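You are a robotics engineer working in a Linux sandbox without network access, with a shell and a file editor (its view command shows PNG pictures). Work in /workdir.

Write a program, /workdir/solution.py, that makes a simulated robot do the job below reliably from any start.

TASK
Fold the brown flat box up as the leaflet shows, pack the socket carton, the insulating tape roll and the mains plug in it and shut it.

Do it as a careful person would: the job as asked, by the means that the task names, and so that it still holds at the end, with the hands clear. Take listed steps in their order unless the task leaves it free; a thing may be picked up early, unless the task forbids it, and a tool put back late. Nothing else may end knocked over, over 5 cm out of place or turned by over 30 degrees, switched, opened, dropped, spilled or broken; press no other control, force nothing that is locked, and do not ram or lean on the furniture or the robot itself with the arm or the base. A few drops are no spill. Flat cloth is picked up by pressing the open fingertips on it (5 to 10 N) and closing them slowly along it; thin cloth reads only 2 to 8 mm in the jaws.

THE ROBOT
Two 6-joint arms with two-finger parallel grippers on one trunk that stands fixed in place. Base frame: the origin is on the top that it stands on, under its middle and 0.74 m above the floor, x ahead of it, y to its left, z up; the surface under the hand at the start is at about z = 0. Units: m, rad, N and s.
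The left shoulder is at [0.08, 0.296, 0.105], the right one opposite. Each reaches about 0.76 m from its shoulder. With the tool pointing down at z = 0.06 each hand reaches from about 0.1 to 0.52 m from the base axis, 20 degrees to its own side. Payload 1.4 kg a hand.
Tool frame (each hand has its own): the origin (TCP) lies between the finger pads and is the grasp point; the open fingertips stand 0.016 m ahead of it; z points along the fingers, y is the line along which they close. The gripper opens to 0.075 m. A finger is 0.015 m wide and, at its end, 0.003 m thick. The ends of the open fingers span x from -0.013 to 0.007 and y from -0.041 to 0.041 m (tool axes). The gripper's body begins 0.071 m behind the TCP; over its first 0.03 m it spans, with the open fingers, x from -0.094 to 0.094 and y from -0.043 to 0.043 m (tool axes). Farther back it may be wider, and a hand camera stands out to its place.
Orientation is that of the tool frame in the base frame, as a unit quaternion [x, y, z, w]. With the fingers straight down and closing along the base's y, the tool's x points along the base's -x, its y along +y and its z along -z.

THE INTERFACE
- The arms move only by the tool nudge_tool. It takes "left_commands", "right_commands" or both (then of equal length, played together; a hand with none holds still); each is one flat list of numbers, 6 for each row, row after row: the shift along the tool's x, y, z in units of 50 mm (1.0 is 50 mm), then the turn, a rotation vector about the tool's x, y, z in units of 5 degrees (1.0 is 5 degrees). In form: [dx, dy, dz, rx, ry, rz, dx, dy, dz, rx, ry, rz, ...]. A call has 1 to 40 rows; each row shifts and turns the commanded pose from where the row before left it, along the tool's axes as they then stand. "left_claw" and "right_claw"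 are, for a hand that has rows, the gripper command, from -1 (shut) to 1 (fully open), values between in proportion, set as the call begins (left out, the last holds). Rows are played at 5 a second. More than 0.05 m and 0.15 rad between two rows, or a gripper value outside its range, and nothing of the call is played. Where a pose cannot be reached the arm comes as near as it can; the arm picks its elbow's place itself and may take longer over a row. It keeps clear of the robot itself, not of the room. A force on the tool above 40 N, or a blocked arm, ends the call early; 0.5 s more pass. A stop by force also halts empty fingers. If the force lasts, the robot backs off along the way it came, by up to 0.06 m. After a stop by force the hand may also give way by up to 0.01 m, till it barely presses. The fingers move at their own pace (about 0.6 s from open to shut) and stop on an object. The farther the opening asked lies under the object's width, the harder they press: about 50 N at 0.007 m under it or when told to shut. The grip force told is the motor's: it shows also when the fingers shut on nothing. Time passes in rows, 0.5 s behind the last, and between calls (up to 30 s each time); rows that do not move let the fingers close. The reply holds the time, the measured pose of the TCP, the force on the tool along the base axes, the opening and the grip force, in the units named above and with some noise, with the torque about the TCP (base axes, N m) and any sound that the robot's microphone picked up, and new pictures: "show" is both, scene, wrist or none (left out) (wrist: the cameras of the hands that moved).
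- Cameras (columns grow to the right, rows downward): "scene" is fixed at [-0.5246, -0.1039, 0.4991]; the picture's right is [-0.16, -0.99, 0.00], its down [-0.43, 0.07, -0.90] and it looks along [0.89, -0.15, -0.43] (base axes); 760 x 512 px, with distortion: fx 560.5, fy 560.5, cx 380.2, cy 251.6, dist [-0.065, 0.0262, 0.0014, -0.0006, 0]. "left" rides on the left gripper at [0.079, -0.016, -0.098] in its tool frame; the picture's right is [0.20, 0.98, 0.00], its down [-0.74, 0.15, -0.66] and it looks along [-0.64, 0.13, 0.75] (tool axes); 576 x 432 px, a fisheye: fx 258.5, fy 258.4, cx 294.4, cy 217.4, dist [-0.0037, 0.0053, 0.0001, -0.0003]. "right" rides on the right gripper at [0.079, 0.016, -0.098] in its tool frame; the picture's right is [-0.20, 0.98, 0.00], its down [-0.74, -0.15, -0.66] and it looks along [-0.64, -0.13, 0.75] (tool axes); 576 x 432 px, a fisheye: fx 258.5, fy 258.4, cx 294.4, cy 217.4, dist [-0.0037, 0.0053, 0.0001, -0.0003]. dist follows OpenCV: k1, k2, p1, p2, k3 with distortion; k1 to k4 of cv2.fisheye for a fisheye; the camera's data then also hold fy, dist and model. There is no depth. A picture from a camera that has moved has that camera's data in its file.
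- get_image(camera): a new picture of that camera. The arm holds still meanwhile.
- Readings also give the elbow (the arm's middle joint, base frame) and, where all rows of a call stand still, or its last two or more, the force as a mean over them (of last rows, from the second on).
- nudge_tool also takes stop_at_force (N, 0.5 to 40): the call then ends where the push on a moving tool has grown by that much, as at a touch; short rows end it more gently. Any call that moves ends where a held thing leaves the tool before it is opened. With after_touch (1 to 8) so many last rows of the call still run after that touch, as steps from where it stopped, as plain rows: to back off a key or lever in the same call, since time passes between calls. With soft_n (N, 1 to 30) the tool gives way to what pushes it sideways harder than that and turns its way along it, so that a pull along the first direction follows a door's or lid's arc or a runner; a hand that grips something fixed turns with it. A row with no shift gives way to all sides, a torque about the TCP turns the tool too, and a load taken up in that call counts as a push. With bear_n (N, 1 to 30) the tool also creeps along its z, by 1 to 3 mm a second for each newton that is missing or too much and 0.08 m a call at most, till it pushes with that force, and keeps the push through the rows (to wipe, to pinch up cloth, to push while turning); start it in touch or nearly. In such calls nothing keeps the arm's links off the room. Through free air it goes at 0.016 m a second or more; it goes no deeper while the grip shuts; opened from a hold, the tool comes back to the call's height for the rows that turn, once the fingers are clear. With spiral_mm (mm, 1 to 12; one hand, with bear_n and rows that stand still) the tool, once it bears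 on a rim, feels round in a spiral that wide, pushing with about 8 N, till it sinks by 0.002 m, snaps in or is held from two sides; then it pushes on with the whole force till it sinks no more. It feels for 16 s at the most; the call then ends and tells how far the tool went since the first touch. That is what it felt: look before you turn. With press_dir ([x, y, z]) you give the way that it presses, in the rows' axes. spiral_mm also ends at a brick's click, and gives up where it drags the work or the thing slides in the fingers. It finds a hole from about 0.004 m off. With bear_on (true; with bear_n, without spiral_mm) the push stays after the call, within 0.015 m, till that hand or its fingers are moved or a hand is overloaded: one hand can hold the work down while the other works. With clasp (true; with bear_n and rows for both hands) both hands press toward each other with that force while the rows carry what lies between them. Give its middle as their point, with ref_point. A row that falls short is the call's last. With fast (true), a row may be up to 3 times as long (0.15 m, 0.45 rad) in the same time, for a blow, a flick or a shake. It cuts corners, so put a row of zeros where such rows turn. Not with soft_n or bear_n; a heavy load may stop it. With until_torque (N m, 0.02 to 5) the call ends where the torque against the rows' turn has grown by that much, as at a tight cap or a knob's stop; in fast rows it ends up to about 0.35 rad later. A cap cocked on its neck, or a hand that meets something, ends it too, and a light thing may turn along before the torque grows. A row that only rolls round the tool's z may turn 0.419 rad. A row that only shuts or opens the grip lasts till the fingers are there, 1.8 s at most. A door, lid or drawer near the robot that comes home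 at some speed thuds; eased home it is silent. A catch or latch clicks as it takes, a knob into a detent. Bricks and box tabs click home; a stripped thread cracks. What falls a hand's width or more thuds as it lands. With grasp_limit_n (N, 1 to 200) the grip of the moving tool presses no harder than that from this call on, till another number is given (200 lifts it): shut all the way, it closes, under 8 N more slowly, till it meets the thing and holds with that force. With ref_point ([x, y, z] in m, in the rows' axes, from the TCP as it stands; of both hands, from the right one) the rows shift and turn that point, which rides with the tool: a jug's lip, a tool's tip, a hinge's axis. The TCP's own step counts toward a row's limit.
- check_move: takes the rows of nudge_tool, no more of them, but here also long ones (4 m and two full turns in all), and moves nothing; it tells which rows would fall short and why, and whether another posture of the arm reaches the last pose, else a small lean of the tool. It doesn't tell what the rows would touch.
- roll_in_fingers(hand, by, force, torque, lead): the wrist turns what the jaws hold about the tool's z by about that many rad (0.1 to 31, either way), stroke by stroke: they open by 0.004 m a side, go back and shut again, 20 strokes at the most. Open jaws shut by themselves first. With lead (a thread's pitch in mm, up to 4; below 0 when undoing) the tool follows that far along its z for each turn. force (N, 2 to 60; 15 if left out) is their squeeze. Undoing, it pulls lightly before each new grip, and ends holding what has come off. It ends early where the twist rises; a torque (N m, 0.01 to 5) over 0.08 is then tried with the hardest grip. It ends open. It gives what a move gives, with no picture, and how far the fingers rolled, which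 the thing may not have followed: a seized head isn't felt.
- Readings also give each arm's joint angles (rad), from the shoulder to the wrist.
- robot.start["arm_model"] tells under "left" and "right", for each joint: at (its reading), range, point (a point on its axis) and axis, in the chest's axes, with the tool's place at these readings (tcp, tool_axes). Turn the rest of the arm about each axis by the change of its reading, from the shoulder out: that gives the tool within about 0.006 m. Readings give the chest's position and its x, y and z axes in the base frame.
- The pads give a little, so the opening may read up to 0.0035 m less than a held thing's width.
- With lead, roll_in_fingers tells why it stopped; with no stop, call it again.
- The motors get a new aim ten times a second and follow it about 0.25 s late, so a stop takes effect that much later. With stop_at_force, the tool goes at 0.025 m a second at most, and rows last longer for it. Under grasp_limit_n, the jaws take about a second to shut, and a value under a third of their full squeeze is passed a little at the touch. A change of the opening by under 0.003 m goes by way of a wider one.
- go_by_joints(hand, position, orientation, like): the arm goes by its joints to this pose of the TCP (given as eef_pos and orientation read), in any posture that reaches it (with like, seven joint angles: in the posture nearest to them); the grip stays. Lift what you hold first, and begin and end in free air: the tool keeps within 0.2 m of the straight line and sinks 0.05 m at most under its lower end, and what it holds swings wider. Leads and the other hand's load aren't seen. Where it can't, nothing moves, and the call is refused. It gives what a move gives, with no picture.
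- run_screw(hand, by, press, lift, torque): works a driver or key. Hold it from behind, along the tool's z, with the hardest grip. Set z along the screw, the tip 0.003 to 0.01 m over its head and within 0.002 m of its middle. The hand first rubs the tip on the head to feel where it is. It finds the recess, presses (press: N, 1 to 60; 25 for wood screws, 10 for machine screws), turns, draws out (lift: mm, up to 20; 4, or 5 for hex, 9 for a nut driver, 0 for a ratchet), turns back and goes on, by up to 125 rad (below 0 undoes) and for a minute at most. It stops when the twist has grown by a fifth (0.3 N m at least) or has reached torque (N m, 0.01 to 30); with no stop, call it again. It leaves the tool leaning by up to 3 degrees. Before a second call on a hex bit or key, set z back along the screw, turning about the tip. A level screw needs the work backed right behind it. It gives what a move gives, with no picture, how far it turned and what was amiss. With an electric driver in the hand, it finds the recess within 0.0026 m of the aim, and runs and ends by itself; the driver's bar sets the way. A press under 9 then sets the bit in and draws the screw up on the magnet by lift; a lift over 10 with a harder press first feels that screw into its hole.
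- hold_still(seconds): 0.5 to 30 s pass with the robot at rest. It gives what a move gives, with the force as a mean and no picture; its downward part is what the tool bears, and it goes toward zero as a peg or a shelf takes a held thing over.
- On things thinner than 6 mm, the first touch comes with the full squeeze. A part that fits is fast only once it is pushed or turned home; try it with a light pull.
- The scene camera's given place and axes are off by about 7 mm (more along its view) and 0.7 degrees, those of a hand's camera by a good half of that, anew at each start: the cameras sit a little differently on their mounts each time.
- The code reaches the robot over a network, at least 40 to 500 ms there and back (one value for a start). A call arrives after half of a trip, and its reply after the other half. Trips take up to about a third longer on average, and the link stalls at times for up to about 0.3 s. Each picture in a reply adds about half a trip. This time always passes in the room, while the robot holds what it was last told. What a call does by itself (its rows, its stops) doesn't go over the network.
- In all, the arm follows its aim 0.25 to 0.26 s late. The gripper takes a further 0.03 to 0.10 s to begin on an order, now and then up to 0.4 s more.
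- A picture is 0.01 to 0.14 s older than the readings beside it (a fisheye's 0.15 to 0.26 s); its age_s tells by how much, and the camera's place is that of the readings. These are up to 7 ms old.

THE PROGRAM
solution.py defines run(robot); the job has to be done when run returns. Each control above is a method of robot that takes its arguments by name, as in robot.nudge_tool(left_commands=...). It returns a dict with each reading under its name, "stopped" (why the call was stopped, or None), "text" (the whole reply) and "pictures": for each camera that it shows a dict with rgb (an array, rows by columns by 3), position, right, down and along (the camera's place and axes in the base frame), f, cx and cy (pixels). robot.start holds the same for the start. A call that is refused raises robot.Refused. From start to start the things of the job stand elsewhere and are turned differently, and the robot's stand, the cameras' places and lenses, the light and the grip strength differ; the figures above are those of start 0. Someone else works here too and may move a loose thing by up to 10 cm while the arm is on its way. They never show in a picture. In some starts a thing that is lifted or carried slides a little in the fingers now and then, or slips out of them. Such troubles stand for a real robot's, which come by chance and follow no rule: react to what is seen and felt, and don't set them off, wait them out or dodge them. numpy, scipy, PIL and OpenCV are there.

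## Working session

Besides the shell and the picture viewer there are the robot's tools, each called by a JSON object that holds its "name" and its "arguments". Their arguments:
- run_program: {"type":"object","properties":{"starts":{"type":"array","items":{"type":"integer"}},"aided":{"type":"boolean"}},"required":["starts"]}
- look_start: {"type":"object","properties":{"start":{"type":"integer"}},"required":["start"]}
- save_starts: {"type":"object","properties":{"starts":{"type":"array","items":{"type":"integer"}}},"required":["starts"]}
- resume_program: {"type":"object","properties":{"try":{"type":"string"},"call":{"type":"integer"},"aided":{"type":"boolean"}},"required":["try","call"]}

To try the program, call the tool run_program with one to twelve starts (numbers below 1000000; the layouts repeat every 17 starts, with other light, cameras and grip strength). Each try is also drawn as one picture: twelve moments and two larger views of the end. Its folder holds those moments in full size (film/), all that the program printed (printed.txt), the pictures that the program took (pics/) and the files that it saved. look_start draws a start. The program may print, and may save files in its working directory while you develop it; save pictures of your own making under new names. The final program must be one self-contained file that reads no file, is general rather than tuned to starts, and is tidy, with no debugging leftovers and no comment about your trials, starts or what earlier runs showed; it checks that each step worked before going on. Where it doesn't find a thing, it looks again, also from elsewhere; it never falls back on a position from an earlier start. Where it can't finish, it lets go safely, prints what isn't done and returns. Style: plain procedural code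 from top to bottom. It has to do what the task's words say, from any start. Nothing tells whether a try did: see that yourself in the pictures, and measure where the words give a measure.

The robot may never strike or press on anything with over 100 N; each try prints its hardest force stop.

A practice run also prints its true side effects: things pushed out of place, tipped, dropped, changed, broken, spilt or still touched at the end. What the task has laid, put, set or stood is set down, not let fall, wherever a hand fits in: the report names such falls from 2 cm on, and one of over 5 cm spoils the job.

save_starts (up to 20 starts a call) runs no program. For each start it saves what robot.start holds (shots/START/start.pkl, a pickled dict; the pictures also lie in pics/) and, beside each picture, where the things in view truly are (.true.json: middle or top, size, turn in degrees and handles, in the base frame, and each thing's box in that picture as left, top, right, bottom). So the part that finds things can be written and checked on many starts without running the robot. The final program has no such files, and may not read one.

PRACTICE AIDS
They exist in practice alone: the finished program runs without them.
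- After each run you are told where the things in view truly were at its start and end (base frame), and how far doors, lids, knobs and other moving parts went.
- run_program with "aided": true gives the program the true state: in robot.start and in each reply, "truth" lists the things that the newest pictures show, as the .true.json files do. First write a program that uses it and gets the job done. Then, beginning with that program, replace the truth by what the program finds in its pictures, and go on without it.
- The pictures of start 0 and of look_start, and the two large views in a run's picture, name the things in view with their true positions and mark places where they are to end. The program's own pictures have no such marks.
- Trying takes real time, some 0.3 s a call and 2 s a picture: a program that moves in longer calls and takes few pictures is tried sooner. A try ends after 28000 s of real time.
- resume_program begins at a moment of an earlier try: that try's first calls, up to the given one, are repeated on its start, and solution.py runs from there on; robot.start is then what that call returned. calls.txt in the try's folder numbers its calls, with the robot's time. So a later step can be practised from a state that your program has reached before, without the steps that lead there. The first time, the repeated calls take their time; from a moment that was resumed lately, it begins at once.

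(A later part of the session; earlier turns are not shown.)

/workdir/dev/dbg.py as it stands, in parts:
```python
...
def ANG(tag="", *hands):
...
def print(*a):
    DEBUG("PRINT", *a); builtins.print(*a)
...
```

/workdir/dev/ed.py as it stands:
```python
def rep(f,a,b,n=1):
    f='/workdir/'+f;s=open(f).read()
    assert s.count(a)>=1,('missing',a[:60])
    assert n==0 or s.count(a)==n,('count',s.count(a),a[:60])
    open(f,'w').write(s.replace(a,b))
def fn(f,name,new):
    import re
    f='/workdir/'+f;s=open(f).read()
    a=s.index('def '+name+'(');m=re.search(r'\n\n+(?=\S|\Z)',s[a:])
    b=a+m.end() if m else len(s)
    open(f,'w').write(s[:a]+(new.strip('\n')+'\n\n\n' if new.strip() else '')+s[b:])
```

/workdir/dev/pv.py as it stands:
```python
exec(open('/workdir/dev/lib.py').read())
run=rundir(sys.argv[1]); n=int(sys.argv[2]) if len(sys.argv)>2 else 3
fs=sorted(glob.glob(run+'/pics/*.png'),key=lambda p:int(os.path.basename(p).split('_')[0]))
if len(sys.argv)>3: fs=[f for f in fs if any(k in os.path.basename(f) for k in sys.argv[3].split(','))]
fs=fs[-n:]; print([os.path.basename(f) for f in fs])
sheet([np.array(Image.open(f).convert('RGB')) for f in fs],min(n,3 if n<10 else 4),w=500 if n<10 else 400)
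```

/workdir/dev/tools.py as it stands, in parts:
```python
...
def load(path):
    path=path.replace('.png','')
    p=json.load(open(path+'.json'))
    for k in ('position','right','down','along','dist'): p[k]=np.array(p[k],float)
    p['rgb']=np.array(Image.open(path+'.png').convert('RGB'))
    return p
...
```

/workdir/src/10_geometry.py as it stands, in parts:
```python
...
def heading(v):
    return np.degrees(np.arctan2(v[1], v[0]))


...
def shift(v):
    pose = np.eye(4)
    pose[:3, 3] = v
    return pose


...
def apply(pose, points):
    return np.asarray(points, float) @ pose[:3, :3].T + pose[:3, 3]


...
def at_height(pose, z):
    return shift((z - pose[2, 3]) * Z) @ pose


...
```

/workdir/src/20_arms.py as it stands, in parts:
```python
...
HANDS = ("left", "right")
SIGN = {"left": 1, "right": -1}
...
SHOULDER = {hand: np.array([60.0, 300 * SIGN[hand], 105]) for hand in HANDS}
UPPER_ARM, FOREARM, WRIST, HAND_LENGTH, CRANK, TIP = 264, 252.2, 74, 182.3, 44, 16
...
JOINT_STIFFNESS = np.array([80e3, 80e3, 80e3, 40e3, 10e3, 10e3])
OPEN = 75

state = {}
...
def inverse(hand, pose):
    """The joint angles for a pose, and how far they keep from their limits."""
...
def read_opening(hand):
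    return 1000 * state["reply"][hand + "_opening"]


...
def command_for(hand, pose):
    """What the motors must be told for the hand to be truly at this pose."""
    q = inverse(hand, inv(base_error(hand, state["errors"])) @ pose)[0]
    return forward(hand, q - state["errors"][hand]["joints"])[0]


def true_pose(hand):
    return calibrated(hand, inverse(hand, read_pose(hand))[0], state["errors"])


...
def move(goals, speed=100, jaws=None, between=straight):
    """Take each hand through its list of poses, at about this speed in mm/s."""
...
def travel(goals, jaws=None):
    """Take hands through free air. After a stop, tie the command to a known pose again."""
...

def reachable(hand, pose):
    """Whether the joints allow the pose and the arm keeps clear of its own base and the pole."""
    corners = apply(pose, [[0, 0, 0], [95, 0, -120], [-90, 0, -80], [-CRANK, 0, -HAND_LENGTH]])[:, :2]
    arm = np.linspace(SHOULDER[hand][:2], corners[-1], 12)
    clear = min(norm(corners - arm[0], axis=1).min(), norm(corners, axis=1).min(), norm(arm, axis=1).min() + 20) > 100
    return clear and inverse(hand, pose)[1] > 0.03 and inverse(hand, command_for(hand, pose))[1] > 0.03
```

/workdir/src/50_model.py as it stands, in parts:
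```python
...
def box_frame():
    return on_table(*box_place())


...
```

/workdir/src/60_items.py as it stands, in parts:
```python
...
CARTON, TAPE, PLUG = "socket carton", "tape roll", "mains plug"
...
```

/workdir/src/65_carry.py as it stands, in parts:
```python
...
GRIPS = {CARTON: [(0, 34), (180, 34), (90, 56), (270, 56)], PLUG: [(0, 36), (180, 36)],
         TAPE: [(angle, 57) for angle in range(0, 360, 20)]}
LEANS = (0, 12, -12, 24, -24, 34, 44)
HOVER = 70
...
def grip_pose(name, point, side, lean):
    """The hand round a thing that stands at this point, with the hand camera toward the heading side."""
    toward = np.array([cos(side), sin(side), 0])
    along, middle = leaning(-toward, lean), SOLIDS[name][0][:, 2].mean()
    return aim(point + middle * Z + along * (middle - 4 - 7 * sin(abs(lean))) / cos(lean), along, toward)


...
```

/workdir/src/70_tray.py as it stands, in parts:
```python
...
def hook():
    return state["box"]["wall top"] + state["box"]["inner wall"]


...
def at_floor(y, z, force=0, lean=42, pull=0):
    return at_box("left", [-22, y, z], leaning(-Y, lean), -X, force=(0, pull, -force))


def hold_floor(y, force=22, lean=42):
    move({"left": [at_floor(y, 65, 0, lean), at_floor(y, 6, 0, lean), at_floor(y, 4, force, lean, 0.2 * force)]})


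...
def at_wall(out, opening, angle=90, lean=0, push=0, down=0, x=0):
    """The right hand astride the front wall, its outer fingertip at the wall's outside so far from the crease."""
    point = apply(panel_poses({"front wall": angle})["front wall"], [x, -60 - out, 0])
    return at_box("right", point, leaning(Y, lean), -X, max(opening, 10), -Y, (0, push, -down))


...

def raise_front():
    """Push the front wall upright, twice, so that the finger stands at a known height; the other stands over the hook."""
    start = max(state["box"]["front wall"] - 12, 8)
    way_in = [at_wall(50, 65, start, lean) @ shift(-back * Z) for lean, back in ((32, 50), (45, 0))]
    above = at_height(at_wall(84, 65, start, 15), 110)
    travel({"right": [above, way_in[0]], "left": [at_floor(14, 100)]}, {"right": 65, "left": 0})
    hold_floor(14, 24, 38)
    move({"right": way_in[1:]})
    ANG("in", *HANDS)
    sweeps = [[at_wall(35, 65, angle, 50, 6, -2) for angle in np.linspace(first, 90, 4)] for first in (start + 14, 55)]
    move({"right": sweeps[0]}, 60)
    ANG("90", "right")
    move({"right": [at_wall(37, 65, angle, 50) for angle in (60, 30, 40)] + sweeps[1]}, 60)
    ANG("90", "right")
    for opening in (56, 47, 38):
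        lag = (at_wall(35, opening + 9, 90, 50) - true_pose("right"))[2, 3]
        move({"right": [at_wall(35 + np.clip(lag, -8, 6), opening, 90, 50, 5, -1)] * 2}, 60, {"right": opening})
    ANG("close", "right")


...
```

View /workdir/runs/082_start10/film.png

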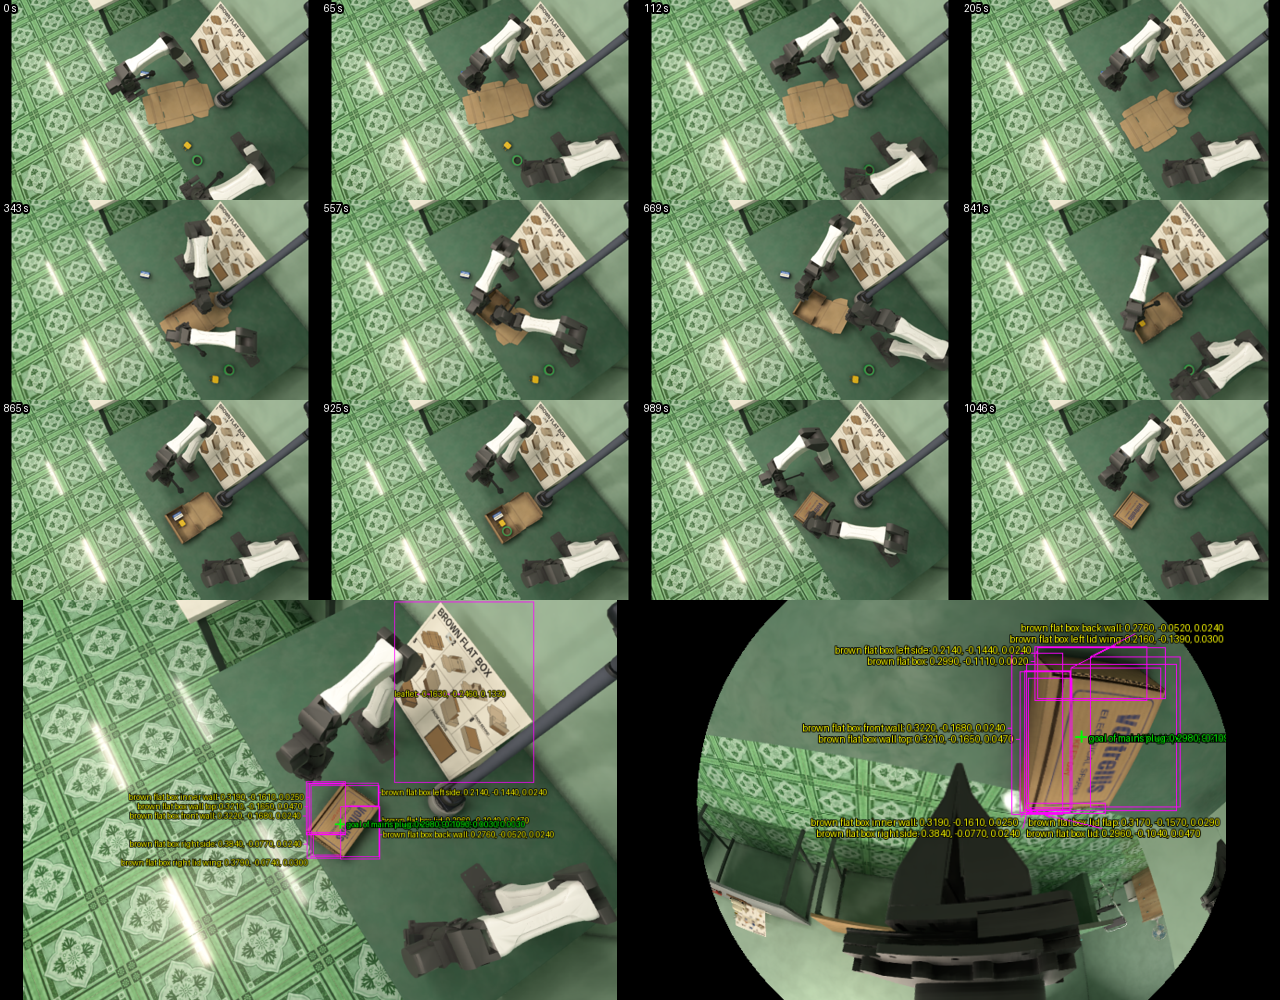

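```bash
cd /workdir && ./sec 082_start12 'prepare.0' 160; ./sec 082_start13 'crease_front|lock_front' 150 | grep -v "held thing"; cat src/65_carry.py
```

```text
MARK prepare(0,) 0 t 0.0
blank [180. -60.  84.] 0.88 [181. -52.  85.]
blank [180. -60.  84.] 0.89 [181. -52.  85.]
survey 18 views lllllllrrrrrrrrslr
calib [2.1 0.5 2.8 1.9 2.5 1.4 2.2 2.4 2.5 3.2 2.8 2.4 2.8 3.  1.6 1.2 2.3 1.2] [[187.  -51.5  86.4]]
calib [2.1 0.5 2.8 1.9 2.5 1.4 2.2 2.4 2.5 3.2 2.8 2.4 2.8 3.  1.6 1.2 2.3 1.2] [[187.  -51.5  86.4]]
gauge [6.  0.5 1.4]
  item 45 socket carton [ 297. -367.  121.] 1.35 err [ 4.4 -8.   3.6]
  item 46 tape roll [275. 145.  16.] 0.65 err [-1.3  2.3 58.6]
  item 47 mains plug [130.  221.5 166. ] 0.95 err [ 4.6 -0.6  1.6]
PRINT Trouble: no hand can carry the mains plug
MARK crease_front(0,) 202 t 444.4
206 push l[-26 -78 -4.5] F[-3 7 24] o0.1 r[-11 -147 19.2] F[0 -13 0] o34.3 | Rs=84  
207 lift r[-12 -131 55.1] F[1 -8 -1] o34.3 | wt=33 iw=16  
210 push l[-26 -78 -3.9] F[-3 8 24] o0.1 r[-11 -138 27.4] F[-1 1 0] o33.8 | wt=15 iw=3  
211 lift r[-11 -127 52.3] F[1 -3 -6] o34.2 | wt=41 iw=13  
214 under r[-10 -129 25.0] F[2 -2 -2] o34.0 | wt=17 iw=2  
216 pinch r[-6 -128 18.7] F[2 -2 -1] o2.2 | wt=30 iw=12  
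217 72 l[-25 -79 -2.5] F[-2 7 23] o0.1 r[-5 -122 22.4] F[-3 -1 15] o2.0 | wt=28 iw=42  
   ~ 220 brown flat box [0.281, -0.038, 0.002] -> [0.286, -0.119, 0.002] 
221 slid r[-6 -126 22.3] F[-1 2 -1] o2.1 | fw=2 wt=23 iw=24 off [1. 3. 1.] 
223 (34, 32) r[-6 -117 25.5] F[1 -13 4] o2.1 | fw=-0 wt=33 iw=32 off [1. 3. 1.] 
224 (52, 38) r[-6 -106 28.5] F[-2 -10 2] o2.1 | wt=51 iw=38 off [1. 3. 1.] 
225 (75, 38) r[-7 -95 27.1] F[-2 -10 3] o2.1 | wt=77 iw=35 off [1. 3. 1.] 
226 (97, 38) r[-9 -86 22.3] F[-4 -14 3] o2.1 | wt=104 iw=31 off [1. 3. 1.] 
228 back r[-6 -113 29.1] F[2 0 1] o2.1 | wt=63 iw=19  
231 41 l[-24 35 -5.8] F[-3 8 24] o0.1 r[-6 -91 54.7] F[-3 -6 -4] o2.1 | fw=35 wt=60 iw=15 off [ 3. -0.  1.] 
234 creased l[-24 35 -5.8] F[-2 8 24] o0.1 r[-16 -98 84.8] F[-0 -1 -3] o24.1 | fw=14 iw=18 off [ 3. -1.  1.] 
239 fit [ 289.5 -127.8   16.1] err [-3.2 -2.2 -0.2] fw=17(14) wt=61(60) iw=18(18)
MARK lock_front(0,) 239 t 523.7
242 in l[-24 22 -7.6] F[-1 8 26] o0.1 r[-3 -87 32.3] F[-4 1 2] o65.1 |  off [3. 2. 0.] 
243 90 r[-1 -38 72.2] F[1 -5 3] o65.3 | Lf=103 Rf=102 fw=92 wt=55 off [3. 2. 0.] 
244 90 r[-1 -38 72.7] F[4 -11 1] o65.3 | Lf=99 Rf=100 wt=54 off [3. 2. 0.] 
247 close r[-1 -46 62.9] F[-3 -2 6] o37.9 |  off [3. 2. 0.] 
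248 8 r[-0 -40 50.3] F[1 -6 23] o37.9 | Lf=104 Rf=104 wt=57 off [3. 2. 0.] 
249 0 r[0 -44 45.4] F[-3 -5 21] o29.7 | Ls=83 Rf=103 wt=50 iw=46 off [3. 2. 0.] 
256 fit [ 290.9 -128.2   16.4] err [-1.9 -2.6  0.1] fw=57(52) wt=53(61) iw=22(20)
MARK lock_front(1,) 256 t 558.4
259 in l[-26 22 -7.6] F[-1 9 27] o0.1 r[-2 -75 60.2] F[1 1 2] o65.4 | Lf=85 Rf=84 fw=52 wt=61 iw=20  
260 90 r[0 -38 74.1] F[2 -9 3] o65.5 | Lf=99 Rf=100 fw=91 wt=56  
261 90 r[0 -38 73.2] F[6 -12 3] o65.8 |   
264 close r[0 -47 62.0] F[-2 -6 8] o38.2 |   
265 8 r[0 -41 49.5] F[3 -7 24] o38.2 |   
266 0 r[1 -46 44.4] F[1 -2 21] o29.5 | wt=53 iw=46  
273 fit [ 290.7 -127.6   16.4] err [-2.1 -0.9  0.2] fw=53(53) wt=55(61) iw=28(21)
MARK lock_front(2,) 273 t 593.0
276 in l[-24 22 -7.5] F[-2 9 28] o0.1 r[-3 -76 57.3] F[5 -0 1] o65.0 | Lf=85 Rf=84 fw=53 wt=61 iw=21 off [ 3. -1. -0.] 
277 90 r[1 -41 64.6] F[-5 -4 0] o65.3 | Lf=99 Rf=100 fw=91 wt=56 off [ 3. -1. -0.] 
278 90 r[0 -41 61.4] F[-6 -5 -0] o65.7 |  off [ 3. -1. -0.] 
281 close r[1 -50 50.7] F[-2 -2 1] o38.0 |  off [ 3. -1. -0.] 
282 8 r[-2 -45 28.2] F[1 -3 7] o38.0 | Ls=88 Rs=88 Lf=94 Rf=94 wt=78 iw=38 off [ 3. -1. -0.] 
283 0 r[-4 -49 16.7] F[3 -2 4] o30.3 | Ls=90 Rs=90 Lf=91 Rf=91 wt=97 iw=46 off [ 3. -1. -0.] 
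284 down r[-5 -49 7.7] F[0 -1 5] o30.2 | iw=53 off [ 3. -1. -0.] 
285 down r[-6 -53 1.4] F[1 -3 8] o30.1 | fw=88 wt=94 iw=62 off [ 3. -1. -0.] 
286 roll g2 <88.3 76.2 87.4 tab -41.9 4.8> r[-6 -59 1.9] F[1 -0 -0] o22.0 | Ls=88 Rs=88 wt=76 iw=87 off [ 4. -5. -0.] 
287 roll g0 <89.1 72.5 100.3 tab -49.1 3.4> r[-5 -57 2.7] F[6 1 0] o18.6 | wt=72 iw=100  
288 roll g58 <90.0 70.8 109.4 tab -55.0 3.0> r[-4 -58 3.7] F[1 0 0] o8.2 | wt=71 iw=109 off [ 4.  2. -0.] 
291 soft g58 <90.0 69.5 110.6 tab -55.0 3.2> r[-0 -58 23.3] F[-0 -0 -0] o8.4 |  off [ 4.  2. -0.] 
   ! 294 [('heard', 'click, click')]
294 milk g21 <90.0 80.3 100.2 tab -55.0 1.9> r[-3 -59 18.1] F[3 0 26] o9.1 | wt=80 iw=100 off [ 4.  2. -0.] 
307 fit [ 293.  -127.4   16.4] err [-1.8 -1.8  0.2] 
# ---------------------------------------------------------------- carrying the three things

GRIPS = {CARTON: [(0, 34), (180, 34), (90, 56), (270, 56)], PLUG: [(0, 36), (180, 36)],
         TAPE: [(angle, 57) for angle in range(0, 360, 20)]}
LEANS = (0, 12, -12, 24, -24, 34, 44)
HOVER = 70


def see_item(name, views):
    """Note where the pictures show a thing; tell whether they do."""
    likeness = np.array([spot_item(name, view) for view in views])
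    total = cv2.blur(np.sum(np.clip(likeness - 0.2, 0, 0.4), axis=0), (3, 3))
    row, column = np.unravel_index(total.argmax(), total.shape)
    if total.max() < 0.06:
        DEBUG("  unseen", name, round(likeness.max(), 2))
        return False
    state["items"][name] = fit_item(name, views[likeness[:, row, column].argmax()], PLAN[row, column])
    ITEM(name, likeness[:, row, column].max())
    return True


def find_item(name, views=None):
    rest(*HANDS)
    if not see_item(name, views or [take_view(camera) for camera in CAMERAS]) and not see_item(name, look_around()):
        raise GiveUp(f"the {name} is not to be seen")


def grip_pose(name, point, side, lean):
    """The hand round a thing that stands at this point, with the hand camera toward the heading side."""
    toward = np.array([cos(side), sin(side), 0])
    along, middle = leaning(-toward, lean), SOLIDS[name][0][:, 2].mean()
    return aim(point + middle * Z + along * (middle - 4 - 7 * sin(abs(lean))) / cos(lean), along, toward)


def clears_rim(pose):
    """Whether the fingers' edges stay inside the rim of the box."""
    tips, roots = apply(inv(box_frame()) @ pose, [[[7, 0, 0], [-6, 0, 0]], [[7, 0, -52], [-50, 0, -52]]])
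    at_rim = tips + (roots - tips) * (47 - tips[:, 2:]) / (roots - tips)[:, 2:]
    return np.all(np.abs(at_rim[:, :2]) < (82, 45))


def plan_carry(name, goals):
    """For the first goal (x, y, z, yaw) that can be served: the hand, its two poses and the width gripped."""
    x, y, yaw = state["items"][name]
    for *point, goal_yaw in goals:
        plans = []
        for hand, lean, (angle, width) in product(HANDS, LEANS, GRIPS[name]):
            pick = grip_pose(name, np.array([x, y, 0]), yaw + angle, lean)
            for flip in (0, 180):
                put = grip_pose(name, np.array(point), goal_yaw + flip + angle * (name != TAPE), lean)
                fits = (point[2] == 0 or clears_rim(put)) and min(SIGN[hand] * y, SIGN[hand] * point[1]) > -135
                if fits and all(reachable(hand, shift(z * Z) @ pose) for pose in (pick, put) for z in (0, HOVER)):
                    rolls = sum(abs(inverse(hand, pose)[0][5]) for pose in (pick, put))
                    cost = abs(lean) + width + 6 * rolls + norm(pick[:3, 3] - SHOULDER[hand]) / 20
                    plans.append((cost, hand, pick, put, width))
        if plans:
            return min(plans, key=lambda plan: plan[0])[1:]
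    raise GiveUp(f"no hand can carry the {name}")


def carry(name, goals, clearance=36):
    """One try at setting a thing down at a goal. Afterwards its place is known anew."""
    hand, pick, put, width = plan_carry(name, goals)
    expected = state["items"][name]
    travel({hand: [rest_pose(hand)], OTHER[hand]: [rest_pose(OTHER[hand], 310, 0)]})
    travel({hand: [shift(HOVER * Z) @ pick] * 4}, {hand: OPEN})
    if not see_item(name, [take_view(hand)]):
        return find_item(name)
    *moved, twist = state["items"][name] - expected
    twist = 0 if name == TAPE else wrap(2 * twist) / 2
    if norm(moved) > 22 or abs(twist) > 15:
        return None
    pick = shift([*moved, 0]) @ turn(Z, twist, (*expected[:2], 0)) @ pick
    DEBUG("carry", name, hand, pick[:3, 3], pick[:3, 2], put[:3, 3], width)
    move({hand: [shift(35 * Z) @ pick, pick]}, 80, {hand: min(width + 30, OPEN)})
    held = set_jaws(hand, 0)
    DEBUG("  held", held)
    if 15 < held < 62:
        near = swung(hand, pick, put, max(1 - 160 / norm(put[:3, 3] - pick[:3, 3]), 0))
        way = [at_height(pose, pick[2, 3] + z) for pose, z in ((pick, 36), (near, 36), (near, clearance), (put, clearance))]
        if move({hand: way}, 130, between=swung):
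            catch_up({hand: way[-1]})
            move({hand: [at_height(goal_pose(hand), put[2, 3] + z) for z in (8, -2, -2)]}, 60)
            ANG("put", hand)
        elif read_opening(hand) > 15:
            travel({hand: [at_height(pick, true_pose(hand)[2, 3])]})
            move({hand: [pick]}, 60)
    set_jaws(hand, min(held + 9, OPEN))
    rise(hand, height=HOVER + 5)
    set_jaws(hand, OPEN)
    if not see_item(name, [take_view(hand)]):
        find_item(name)
    return rest(hand)


# ---------------------------------------------------------------- making room

FLAT_PLACE = np.array([250.0, 0, 90])
PARKING = [(x, side * y, 0, side * 140) for y in (338, 430, 530) for x in (220, 310) for side in (1, -1)]
HANDOVER = [(x, y, 0, 0) for y in (0, 60, -60, 120, -120) for x in (220, 300)]


def change_of_place(start, goal):
    return np.r_[goal[:2] - start[:2], wrap(goal[2] - start[2])]


def gap_to_blank(point, parts):
    """How far a point keeps from the blank at these parts of its way to the work place."""
    frames = [on_table(*box_place() + part * change_of_place(box_place(), FLAT_PLACE)) for part in parts]
    outlines = [np.float32(apply(frame, OUTLINE)[:, :2]) for frame in frames]
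    return -max(cv2.pointPolygonTest(outline, (float(point[0]), float(point[1])), True) for outline in outlines)


def in_the_way(point, margin):
    return abs(point[1]) < 285 + margin or gap_to_blank(point, np.linspace(0, 1, 20)) < margin


def free_spots(name, spots, margin):
    """Those of the spots that are bare table, this far from the box, and clear of the three things."""
    bare = mean_in_ring(state["table"], 0, 18) > 0.95
    return [spot for spot in spots if bare[cell_of(spot)] and gap_to_blank(spot, [0]) > margin and
            all(norm(spot[:2] - place[:2]) > (40 if other == name else 82) for other, place in state["items"].items())]


def make_room():
    """Set aside the things that lie where the box will be folded, or on its way there."""
    for _ in range(14):
        names = [name for name, place in state["items"].items() if in_the_way(place, 40)]
        if not names:
            return
        name = max(names, key=lambda name: abs(state["items"][name][1]))
        spots = sorted(PARKING, key=lambda spot: abs(spot[1] - state["items"][name][1]))
        carry(name, free_spots(name, [spot for spot in spots if not in_the_way(spot, 50)] + HANDOVER, 45))
    raise GiveUp("the things could not be set aside")


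def drag_path(hand, frames):
    """Poses of a fingertip that rides on the blank through these frames, on the hand's own side of it."""
    for ahead, lean, camera_side in product((0, 50, 100), (25, 38, 12, 0), (-X, SIGN[hand] * Y - X)):
        spot = frames[3][:3, :3].T @ [ahead, 80 * SIGN[hand], 4]
        path = [aim(apply(frame, spot), leaning(-SIGN[hand] * Y, lean), camera_side) for frame in frames]
        if all(reachable(hand, pose) for pose in path):
            return path
    raise GiveUp("the hands do not reach the flat box")


def drag_blank(place):
    """One stroke that slides the blank toward the work place. It is overlong, since fingertips creep on card."""
    change = 1.25 * change_of_place(place, FLAT_PLACE)
    change /= max(1, abs(change[2]) / 55, norm(change[:2]) / 220)
    frames = [on_table(*place + part * change) for part in np.linspace(0, 1, 7)]
    paths, strokes = {hand: drag_path(hand, frames) for hand in HANDS}, {}
    for hand, path in paths.items():
        strokes[hand] = [shift(3 * Z) @ path[0], pressing(hand, path[0], -9 * Z)]
        strokes[hand] += [pressing(hand, b, 7 * unit((b - a)[:3, 3]) - 9 * Z) for a, b in zip(path, path[1:])]
    travel({hand: [shift(45 * Z) @ paths[hand][0]] for hand in HANDS}, dict.fromkeys(HANDS, 0))
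    move(strokes, 70)
    DEBUG("drag", change)
    rise(*HANDS)


def bring_blank():
    place = box_place()
    for _ in range(12):
        if np.all(np.abs(change_of_place(place, FLAT_PLACE)) < (11, 16, 5)):
            return
        drag_blank(place)
        place, _ = look_for_blank()
    raise GiveUp("the flat box could not be slid between the arms")
```

```bash
cd /workdir && cat src/60_items.py | sed -n 1,30p; ls shots; cat > dev/t23.py <<'E'
exec(open('/workdir/dev/lib.py').read())
def CHECK(*a): pass
for s in range(17):
    T={}
    for f in glob.glob(f'/workdir/shots/{s}/pics/*.true.json'):
        d=json.load(open(f))
        for t in (d if isinstance(d,list) else d.get('things',d.get('truth'))): T[t['name']]=t
    print(s,*["%s %4.0f %4.0f %4.0f |"%(n[:5],1000*T[n]['centre'][0],1000*T[n]['centre'][1],T[n].get('yaw',0)) if n in T else n[:5]+" ? |" for n in ('brown flat box',CARTON,'insulating tape roll',PLUG)])
E
python3 dev/t23.py
```

```text
# ---------------------------------------------------------------- seeing the three things

def rounded(length, width, radius, heights, x=0, y=0):
    """The corners of an upright prism whose outline is an oblong with round corners."""
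    return np.array([(x + np.sign(cos(a)) * (length / 2 - radius) + radius * cos(a),
                      y + np.sign(sin(a)) * (width / 2 - radius) + radius * sin(a), z)
                     for a in range(5, 360, 10) for z in heights])


CARTON, TAPE, PLUG = "socket carton", "tape roll", "mains plug"
SOLIDS = {
    CARTON: [rounded(56, 34, 1, (0, 26))],
    TAPE: [rounded(57, 57, 28.5, (0, 17))],
    PLUG: [rounded(32, 36, 6, (1, 19))] + [rounded(19, 4.5, 1, (8, 12), 25, y) for y in (-9.5, 9.5)],
}
HOLES = {TAPE: [rounded(41, 41, 20.5, (17,))]}


def has_colour(name, rgb):
    red, blue = redness(rgb), blueness(rgb)
    if name == CARTON:
        return (blue > 0.09) & (red < -0.1)
    if name == PLUG:
        return (blue < -0.34) & (red > -0.04) & (red < -0.35 * blue)
    return (red < -0.27) & (blue < -0.14) & (blue > 0.95 * red)


def mean_in_ring(plan, inner, outer):
    reach = outer // CELL
    distance = CELL * np.hypot(*np.mgrid[-reach:reach + 1, -reach:reach + 1])
0
1
10
11
12
13
14
15
16
17
18
19
2
20
21
22
23
24
25
26
27
28
29
3
30
31
32
33
34
4
5
51
6
68
7
8
9
0 brown  294 -321 -137 | socke   55 -102  111 | insul  526 -588   90 | mains  586 -346  153 |
1 brown  314 -151  103 | socke  248 -394   76 | insul  269   59  -28 | mains  172   90  -50 |
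2 brown  275  -38   93 | socke  197 -431  -90 | insul   90  140 -172 | mains  232  222   81 |
3 brown  225  318  107 | socke  234   68  -99 | insul  105  489   98 | mains  -12  482  174 |
4 brown  195  -51  129 | socke  341 -213  111 | insul  355  204  146 | mains  140  195 -164 |
5 brown  339 -148   90 | socke  392 -334 -153 | insul  279   65  115 | mains  196   65  -56 |
6 brown  250  -32  114 | socke  262 -412 -134 | insul  304  182 -113 | mains  171  202  178 |
7 brown  168  -98   78 | socke  299 -312  133 | insul  193   96  -62 | mains  187  220  124 |
8 brown  198 -221   85 | socke ? | insul  130  139   46 | mains  203  -16 -123 |
9 brown  188  106  110 | socke  336 -192  -35 | insul  214  384   -9 | mains  295  343  151 |
10 brown  280 -146   73 | socke  315 -390  136 | insul  329  203 -172 | mains  335  109   15 |
11 brown  273  204   95 | socke  267 -154  -86 | insul  148  473 -174 | mains  256  397  -21 |
12 brown  181  -52   85 | socke  279 -362  116 | insul  275  140  -44 | mains  126  223  163 |
13 brown  319 -140   98 | socke  152 -427 -103 | insul  301  176    9 | mains  132   37  124 |
14 brown  207  -60  110 | socke  289 -295  -96 | insul  224  177  -60 | mains   88  125   -6 |
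15 brown  337 -258   77 | socke  132 -431  152 | insul  397  -28  105 | mains  136   79  -38 |
16 brown  221  243   66 | socke  254   11 -166 | insul  204  557  116 | mains   46  576  100 |
```

```bash
cd /workdir && cat > dev/t24.py <<'E'
exec(open('/workdir/dev/lib.py').read())
def CHECK(*a): pass
def can(name,x,y,yaw):
    for hand, lean, (angle, width) in product(HANDS, LEANS, GRIPS[name]):
        if SIGN[hand]*y>-135:
            pick = grip_pose(name, np.array([x, y, 0]), yaw + angle, lean)
            if all(reachable(hand, shift(z * Z) @ pick) for z in (0, HOVER)): return True
    return False
for x in range(-20,300,30):
    print("%4d"%x,"   ".join("".join("%x"%sum(can(n,x,y,yaw) for yaw in range(0,180,20 if n!=TAPE else 180)) for y in range(0,660,30)).replace("9" if n!=TAPE else "1",".") for n in (PLUG,CARTON,TAPE)))
E
time python3 dev/t24.py; python3 dev/pv.py 082_start12 3 000_
```

```text
 -20 00007785400045........   0000....70007.........   0000.....000..........
  10 000066540000045.......   0000...7000007........   0000....00000.........
  40 000066400000004.......   0001...0000000........   0000...0000000........
  70 000766400000004.......   000...800000008.......   000....0000000........
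 100 448888500000005.......   77.....0000000........   .......0000000........
 130 8.....840000048.......   .......8000008........   ........00000.........
 160 .......6444446........   ........87778.........   ......................
 190 .........666..........   ......................   ......................
 220 ......................   ......................   ......................
 250 ......................   ......................   ......................
 280 ......................   ......................   ......................
['000_scene.png', '000_left.png', '000_right.png']
real	0m8.745s
user	0m8.769s
sys	0m0.063s
```

View /workdir/runs/082_start12/film.png

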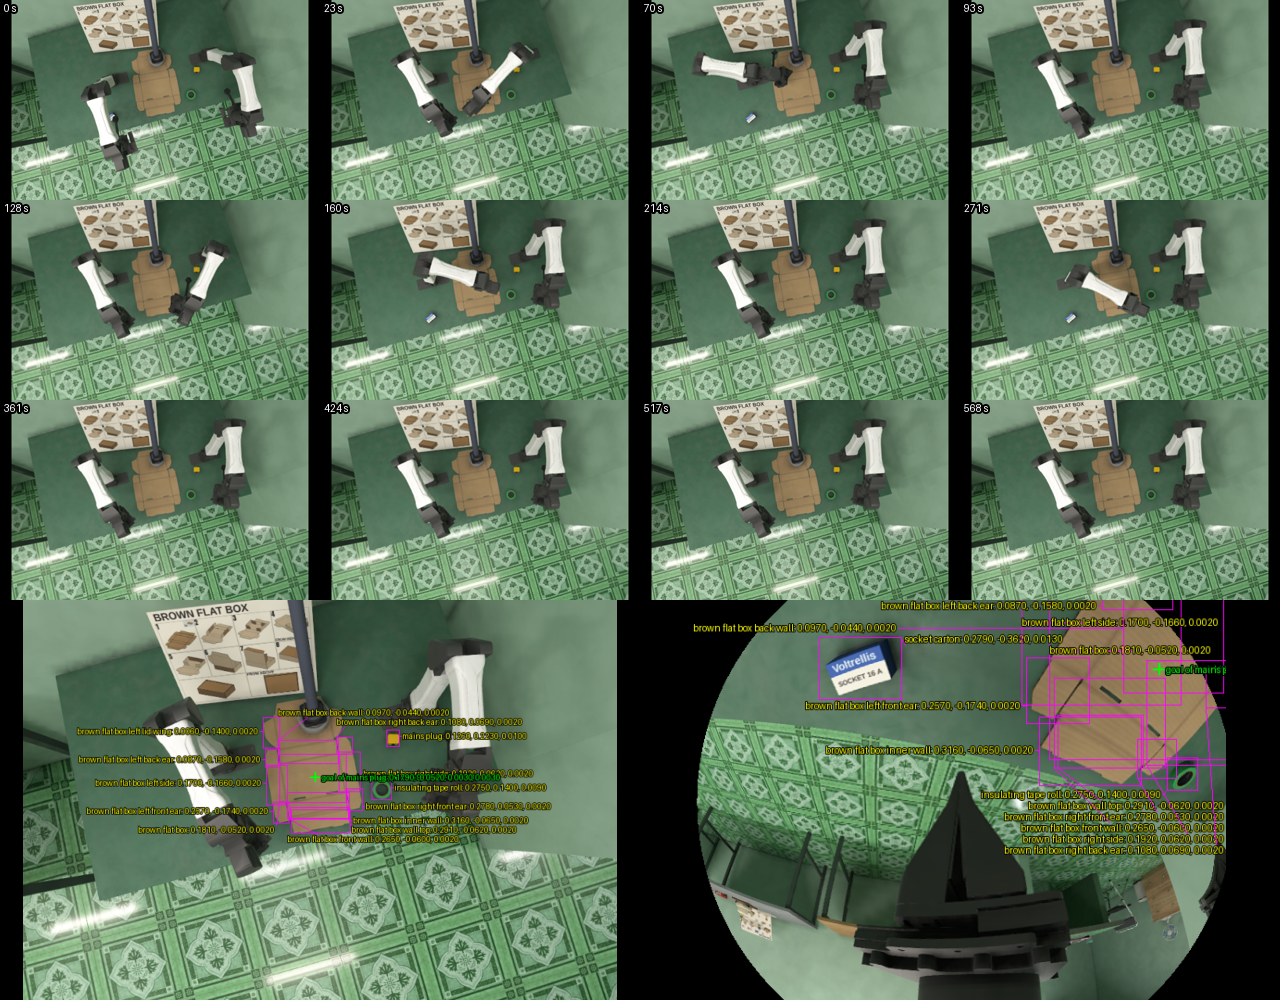

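```bash
cd /workdir/dev && python3 - <<'E'
from ed import *
fn('src/20_arms.py','reachable','''def reachable(hand, pose):
    """Whether the joints allow the pose and the arm keeps clear of its own base and the pole."""
    corners = apply(pose, HAND_CORNERS)[:, :2]
    arm = np.linspace(SHOULDER[hand], apply(pose, [-CRANK, 0, -HAND_LENGTH]), 12)[:, :2]
    gaps = norm(corners - arm[0], axis=1).min() - 58, norm(corners, axis=1).min() - 65, norm(arm, axis=1).min() - 80
    return min(gaps) > 0 and inverse(hand, pose)[1] > 0.03 and inverse(hand, command_for(hand, pose))[1] > 0.03
''')
rep('src/20_arms.py','''OPEN = 75
''','''HAND_CORNERS = [(x, y, z) for x, z in ((0, 0), (7, -75), (-95, -75), (-75, -190), (100, -120)) for y in (-42, 0, 42)]
OPEN = 75
''')
rep('src/65_carry.py','''GRIPS = {CARTON: [(0, 34), (180, 34), (90, 56), (270, 56)], PLUG: [(0, 36), (180, 36)],
''','''GRIPS = {CARTON: [(0, 34), (180, 34), (90, 56), (270, 56)],
         PLUG: [(0, 36), (180, 36), (25, 70), (-25, 70), (155, 70), (205, 70)],
''')
fn('src/70_tray.py','raise_front','''def outer_fingertip():
    """How far the outer right fingertip is from the front wall's crease, and at which angle."""
    tips = apply(inv(box_frame()) @ true_pose("right"), np.outer((0.5, -0.5), read_opening("right") * Y))
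    _, y, z = min(tips, key=lambda tip: tip[1])
    return np.hypot(y + 60, z), heading((-60 - y, z))


def raise_front():
    """Push the front wall upright with one finger a little under its top; the other comes to stand over the hook."""
    start = max(state["box"]["front wall"] - 16, 7)
    way_in = [at_height(at_wall(84, 68, start, 15), 110), at_wall(52, 68, start, 32) @ shift(-50 * Z)]
    travel({"right": way_in, "left": [at_floor(14, 100)]}, {"right": 68, "left": 0})
    hold_floor(14, 24, 38)
    for _ in range(4):
        sweep = [at_wall(35, 68, angle, 50, 6, -2) for angle in np.linspace(start + 16, 90, 4)]
        move({"right": [at_wall(52, 68, start, 45), at_wall(39 - start / 10, 68, start, 50)] + sweep}, 60)
        out, angle = outer_fingertip()
        ANG("90 %.0f %.0f" % (out, angle), "right")
        if 30 < out < 39 and angle > 83:
            break
        start = np.clip(angle - 54, 7, 36)
        move({"right": [at_wall(out + 3, 68, angle - 25, 50), at_wall(57, 68, start + 8, 48)]}, 60)
    for opening in (58, 48, 38):
        lag = np.clip(35 - outer_fingertip()[0], -8, 6)
        move({"right": [at_wall(35 + lag, opening, 90, 50, 5, -1)] * 2}, 60, {"right": opening})
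    ANG("close", "right")
''')
E
cd .. && python3 dev/t24.py && ./mk dev/e3.py
```

```text
 -20 0005....60006.........   0005....70007.........   000......000..........
  10 000388..00000.........   0004....00000.........   000.....00000.........
  40 00048880000000........   0005...0000000........   000....0000000........
  70 005....0000000........   005....0000000........   00.....0000000........
 100 78.....6000006........   68.....6000006........   ........00000.........
 130 ........00000.........   ........00000.........   ........00000.........
 160 ..........6...........   ..........7...........   ......................
 190 ......................   ......................   ......................
 220 ......................   ......................   ......................
 250 ......................   ......................   ......................
 280 ......................   ......................   ......................
```

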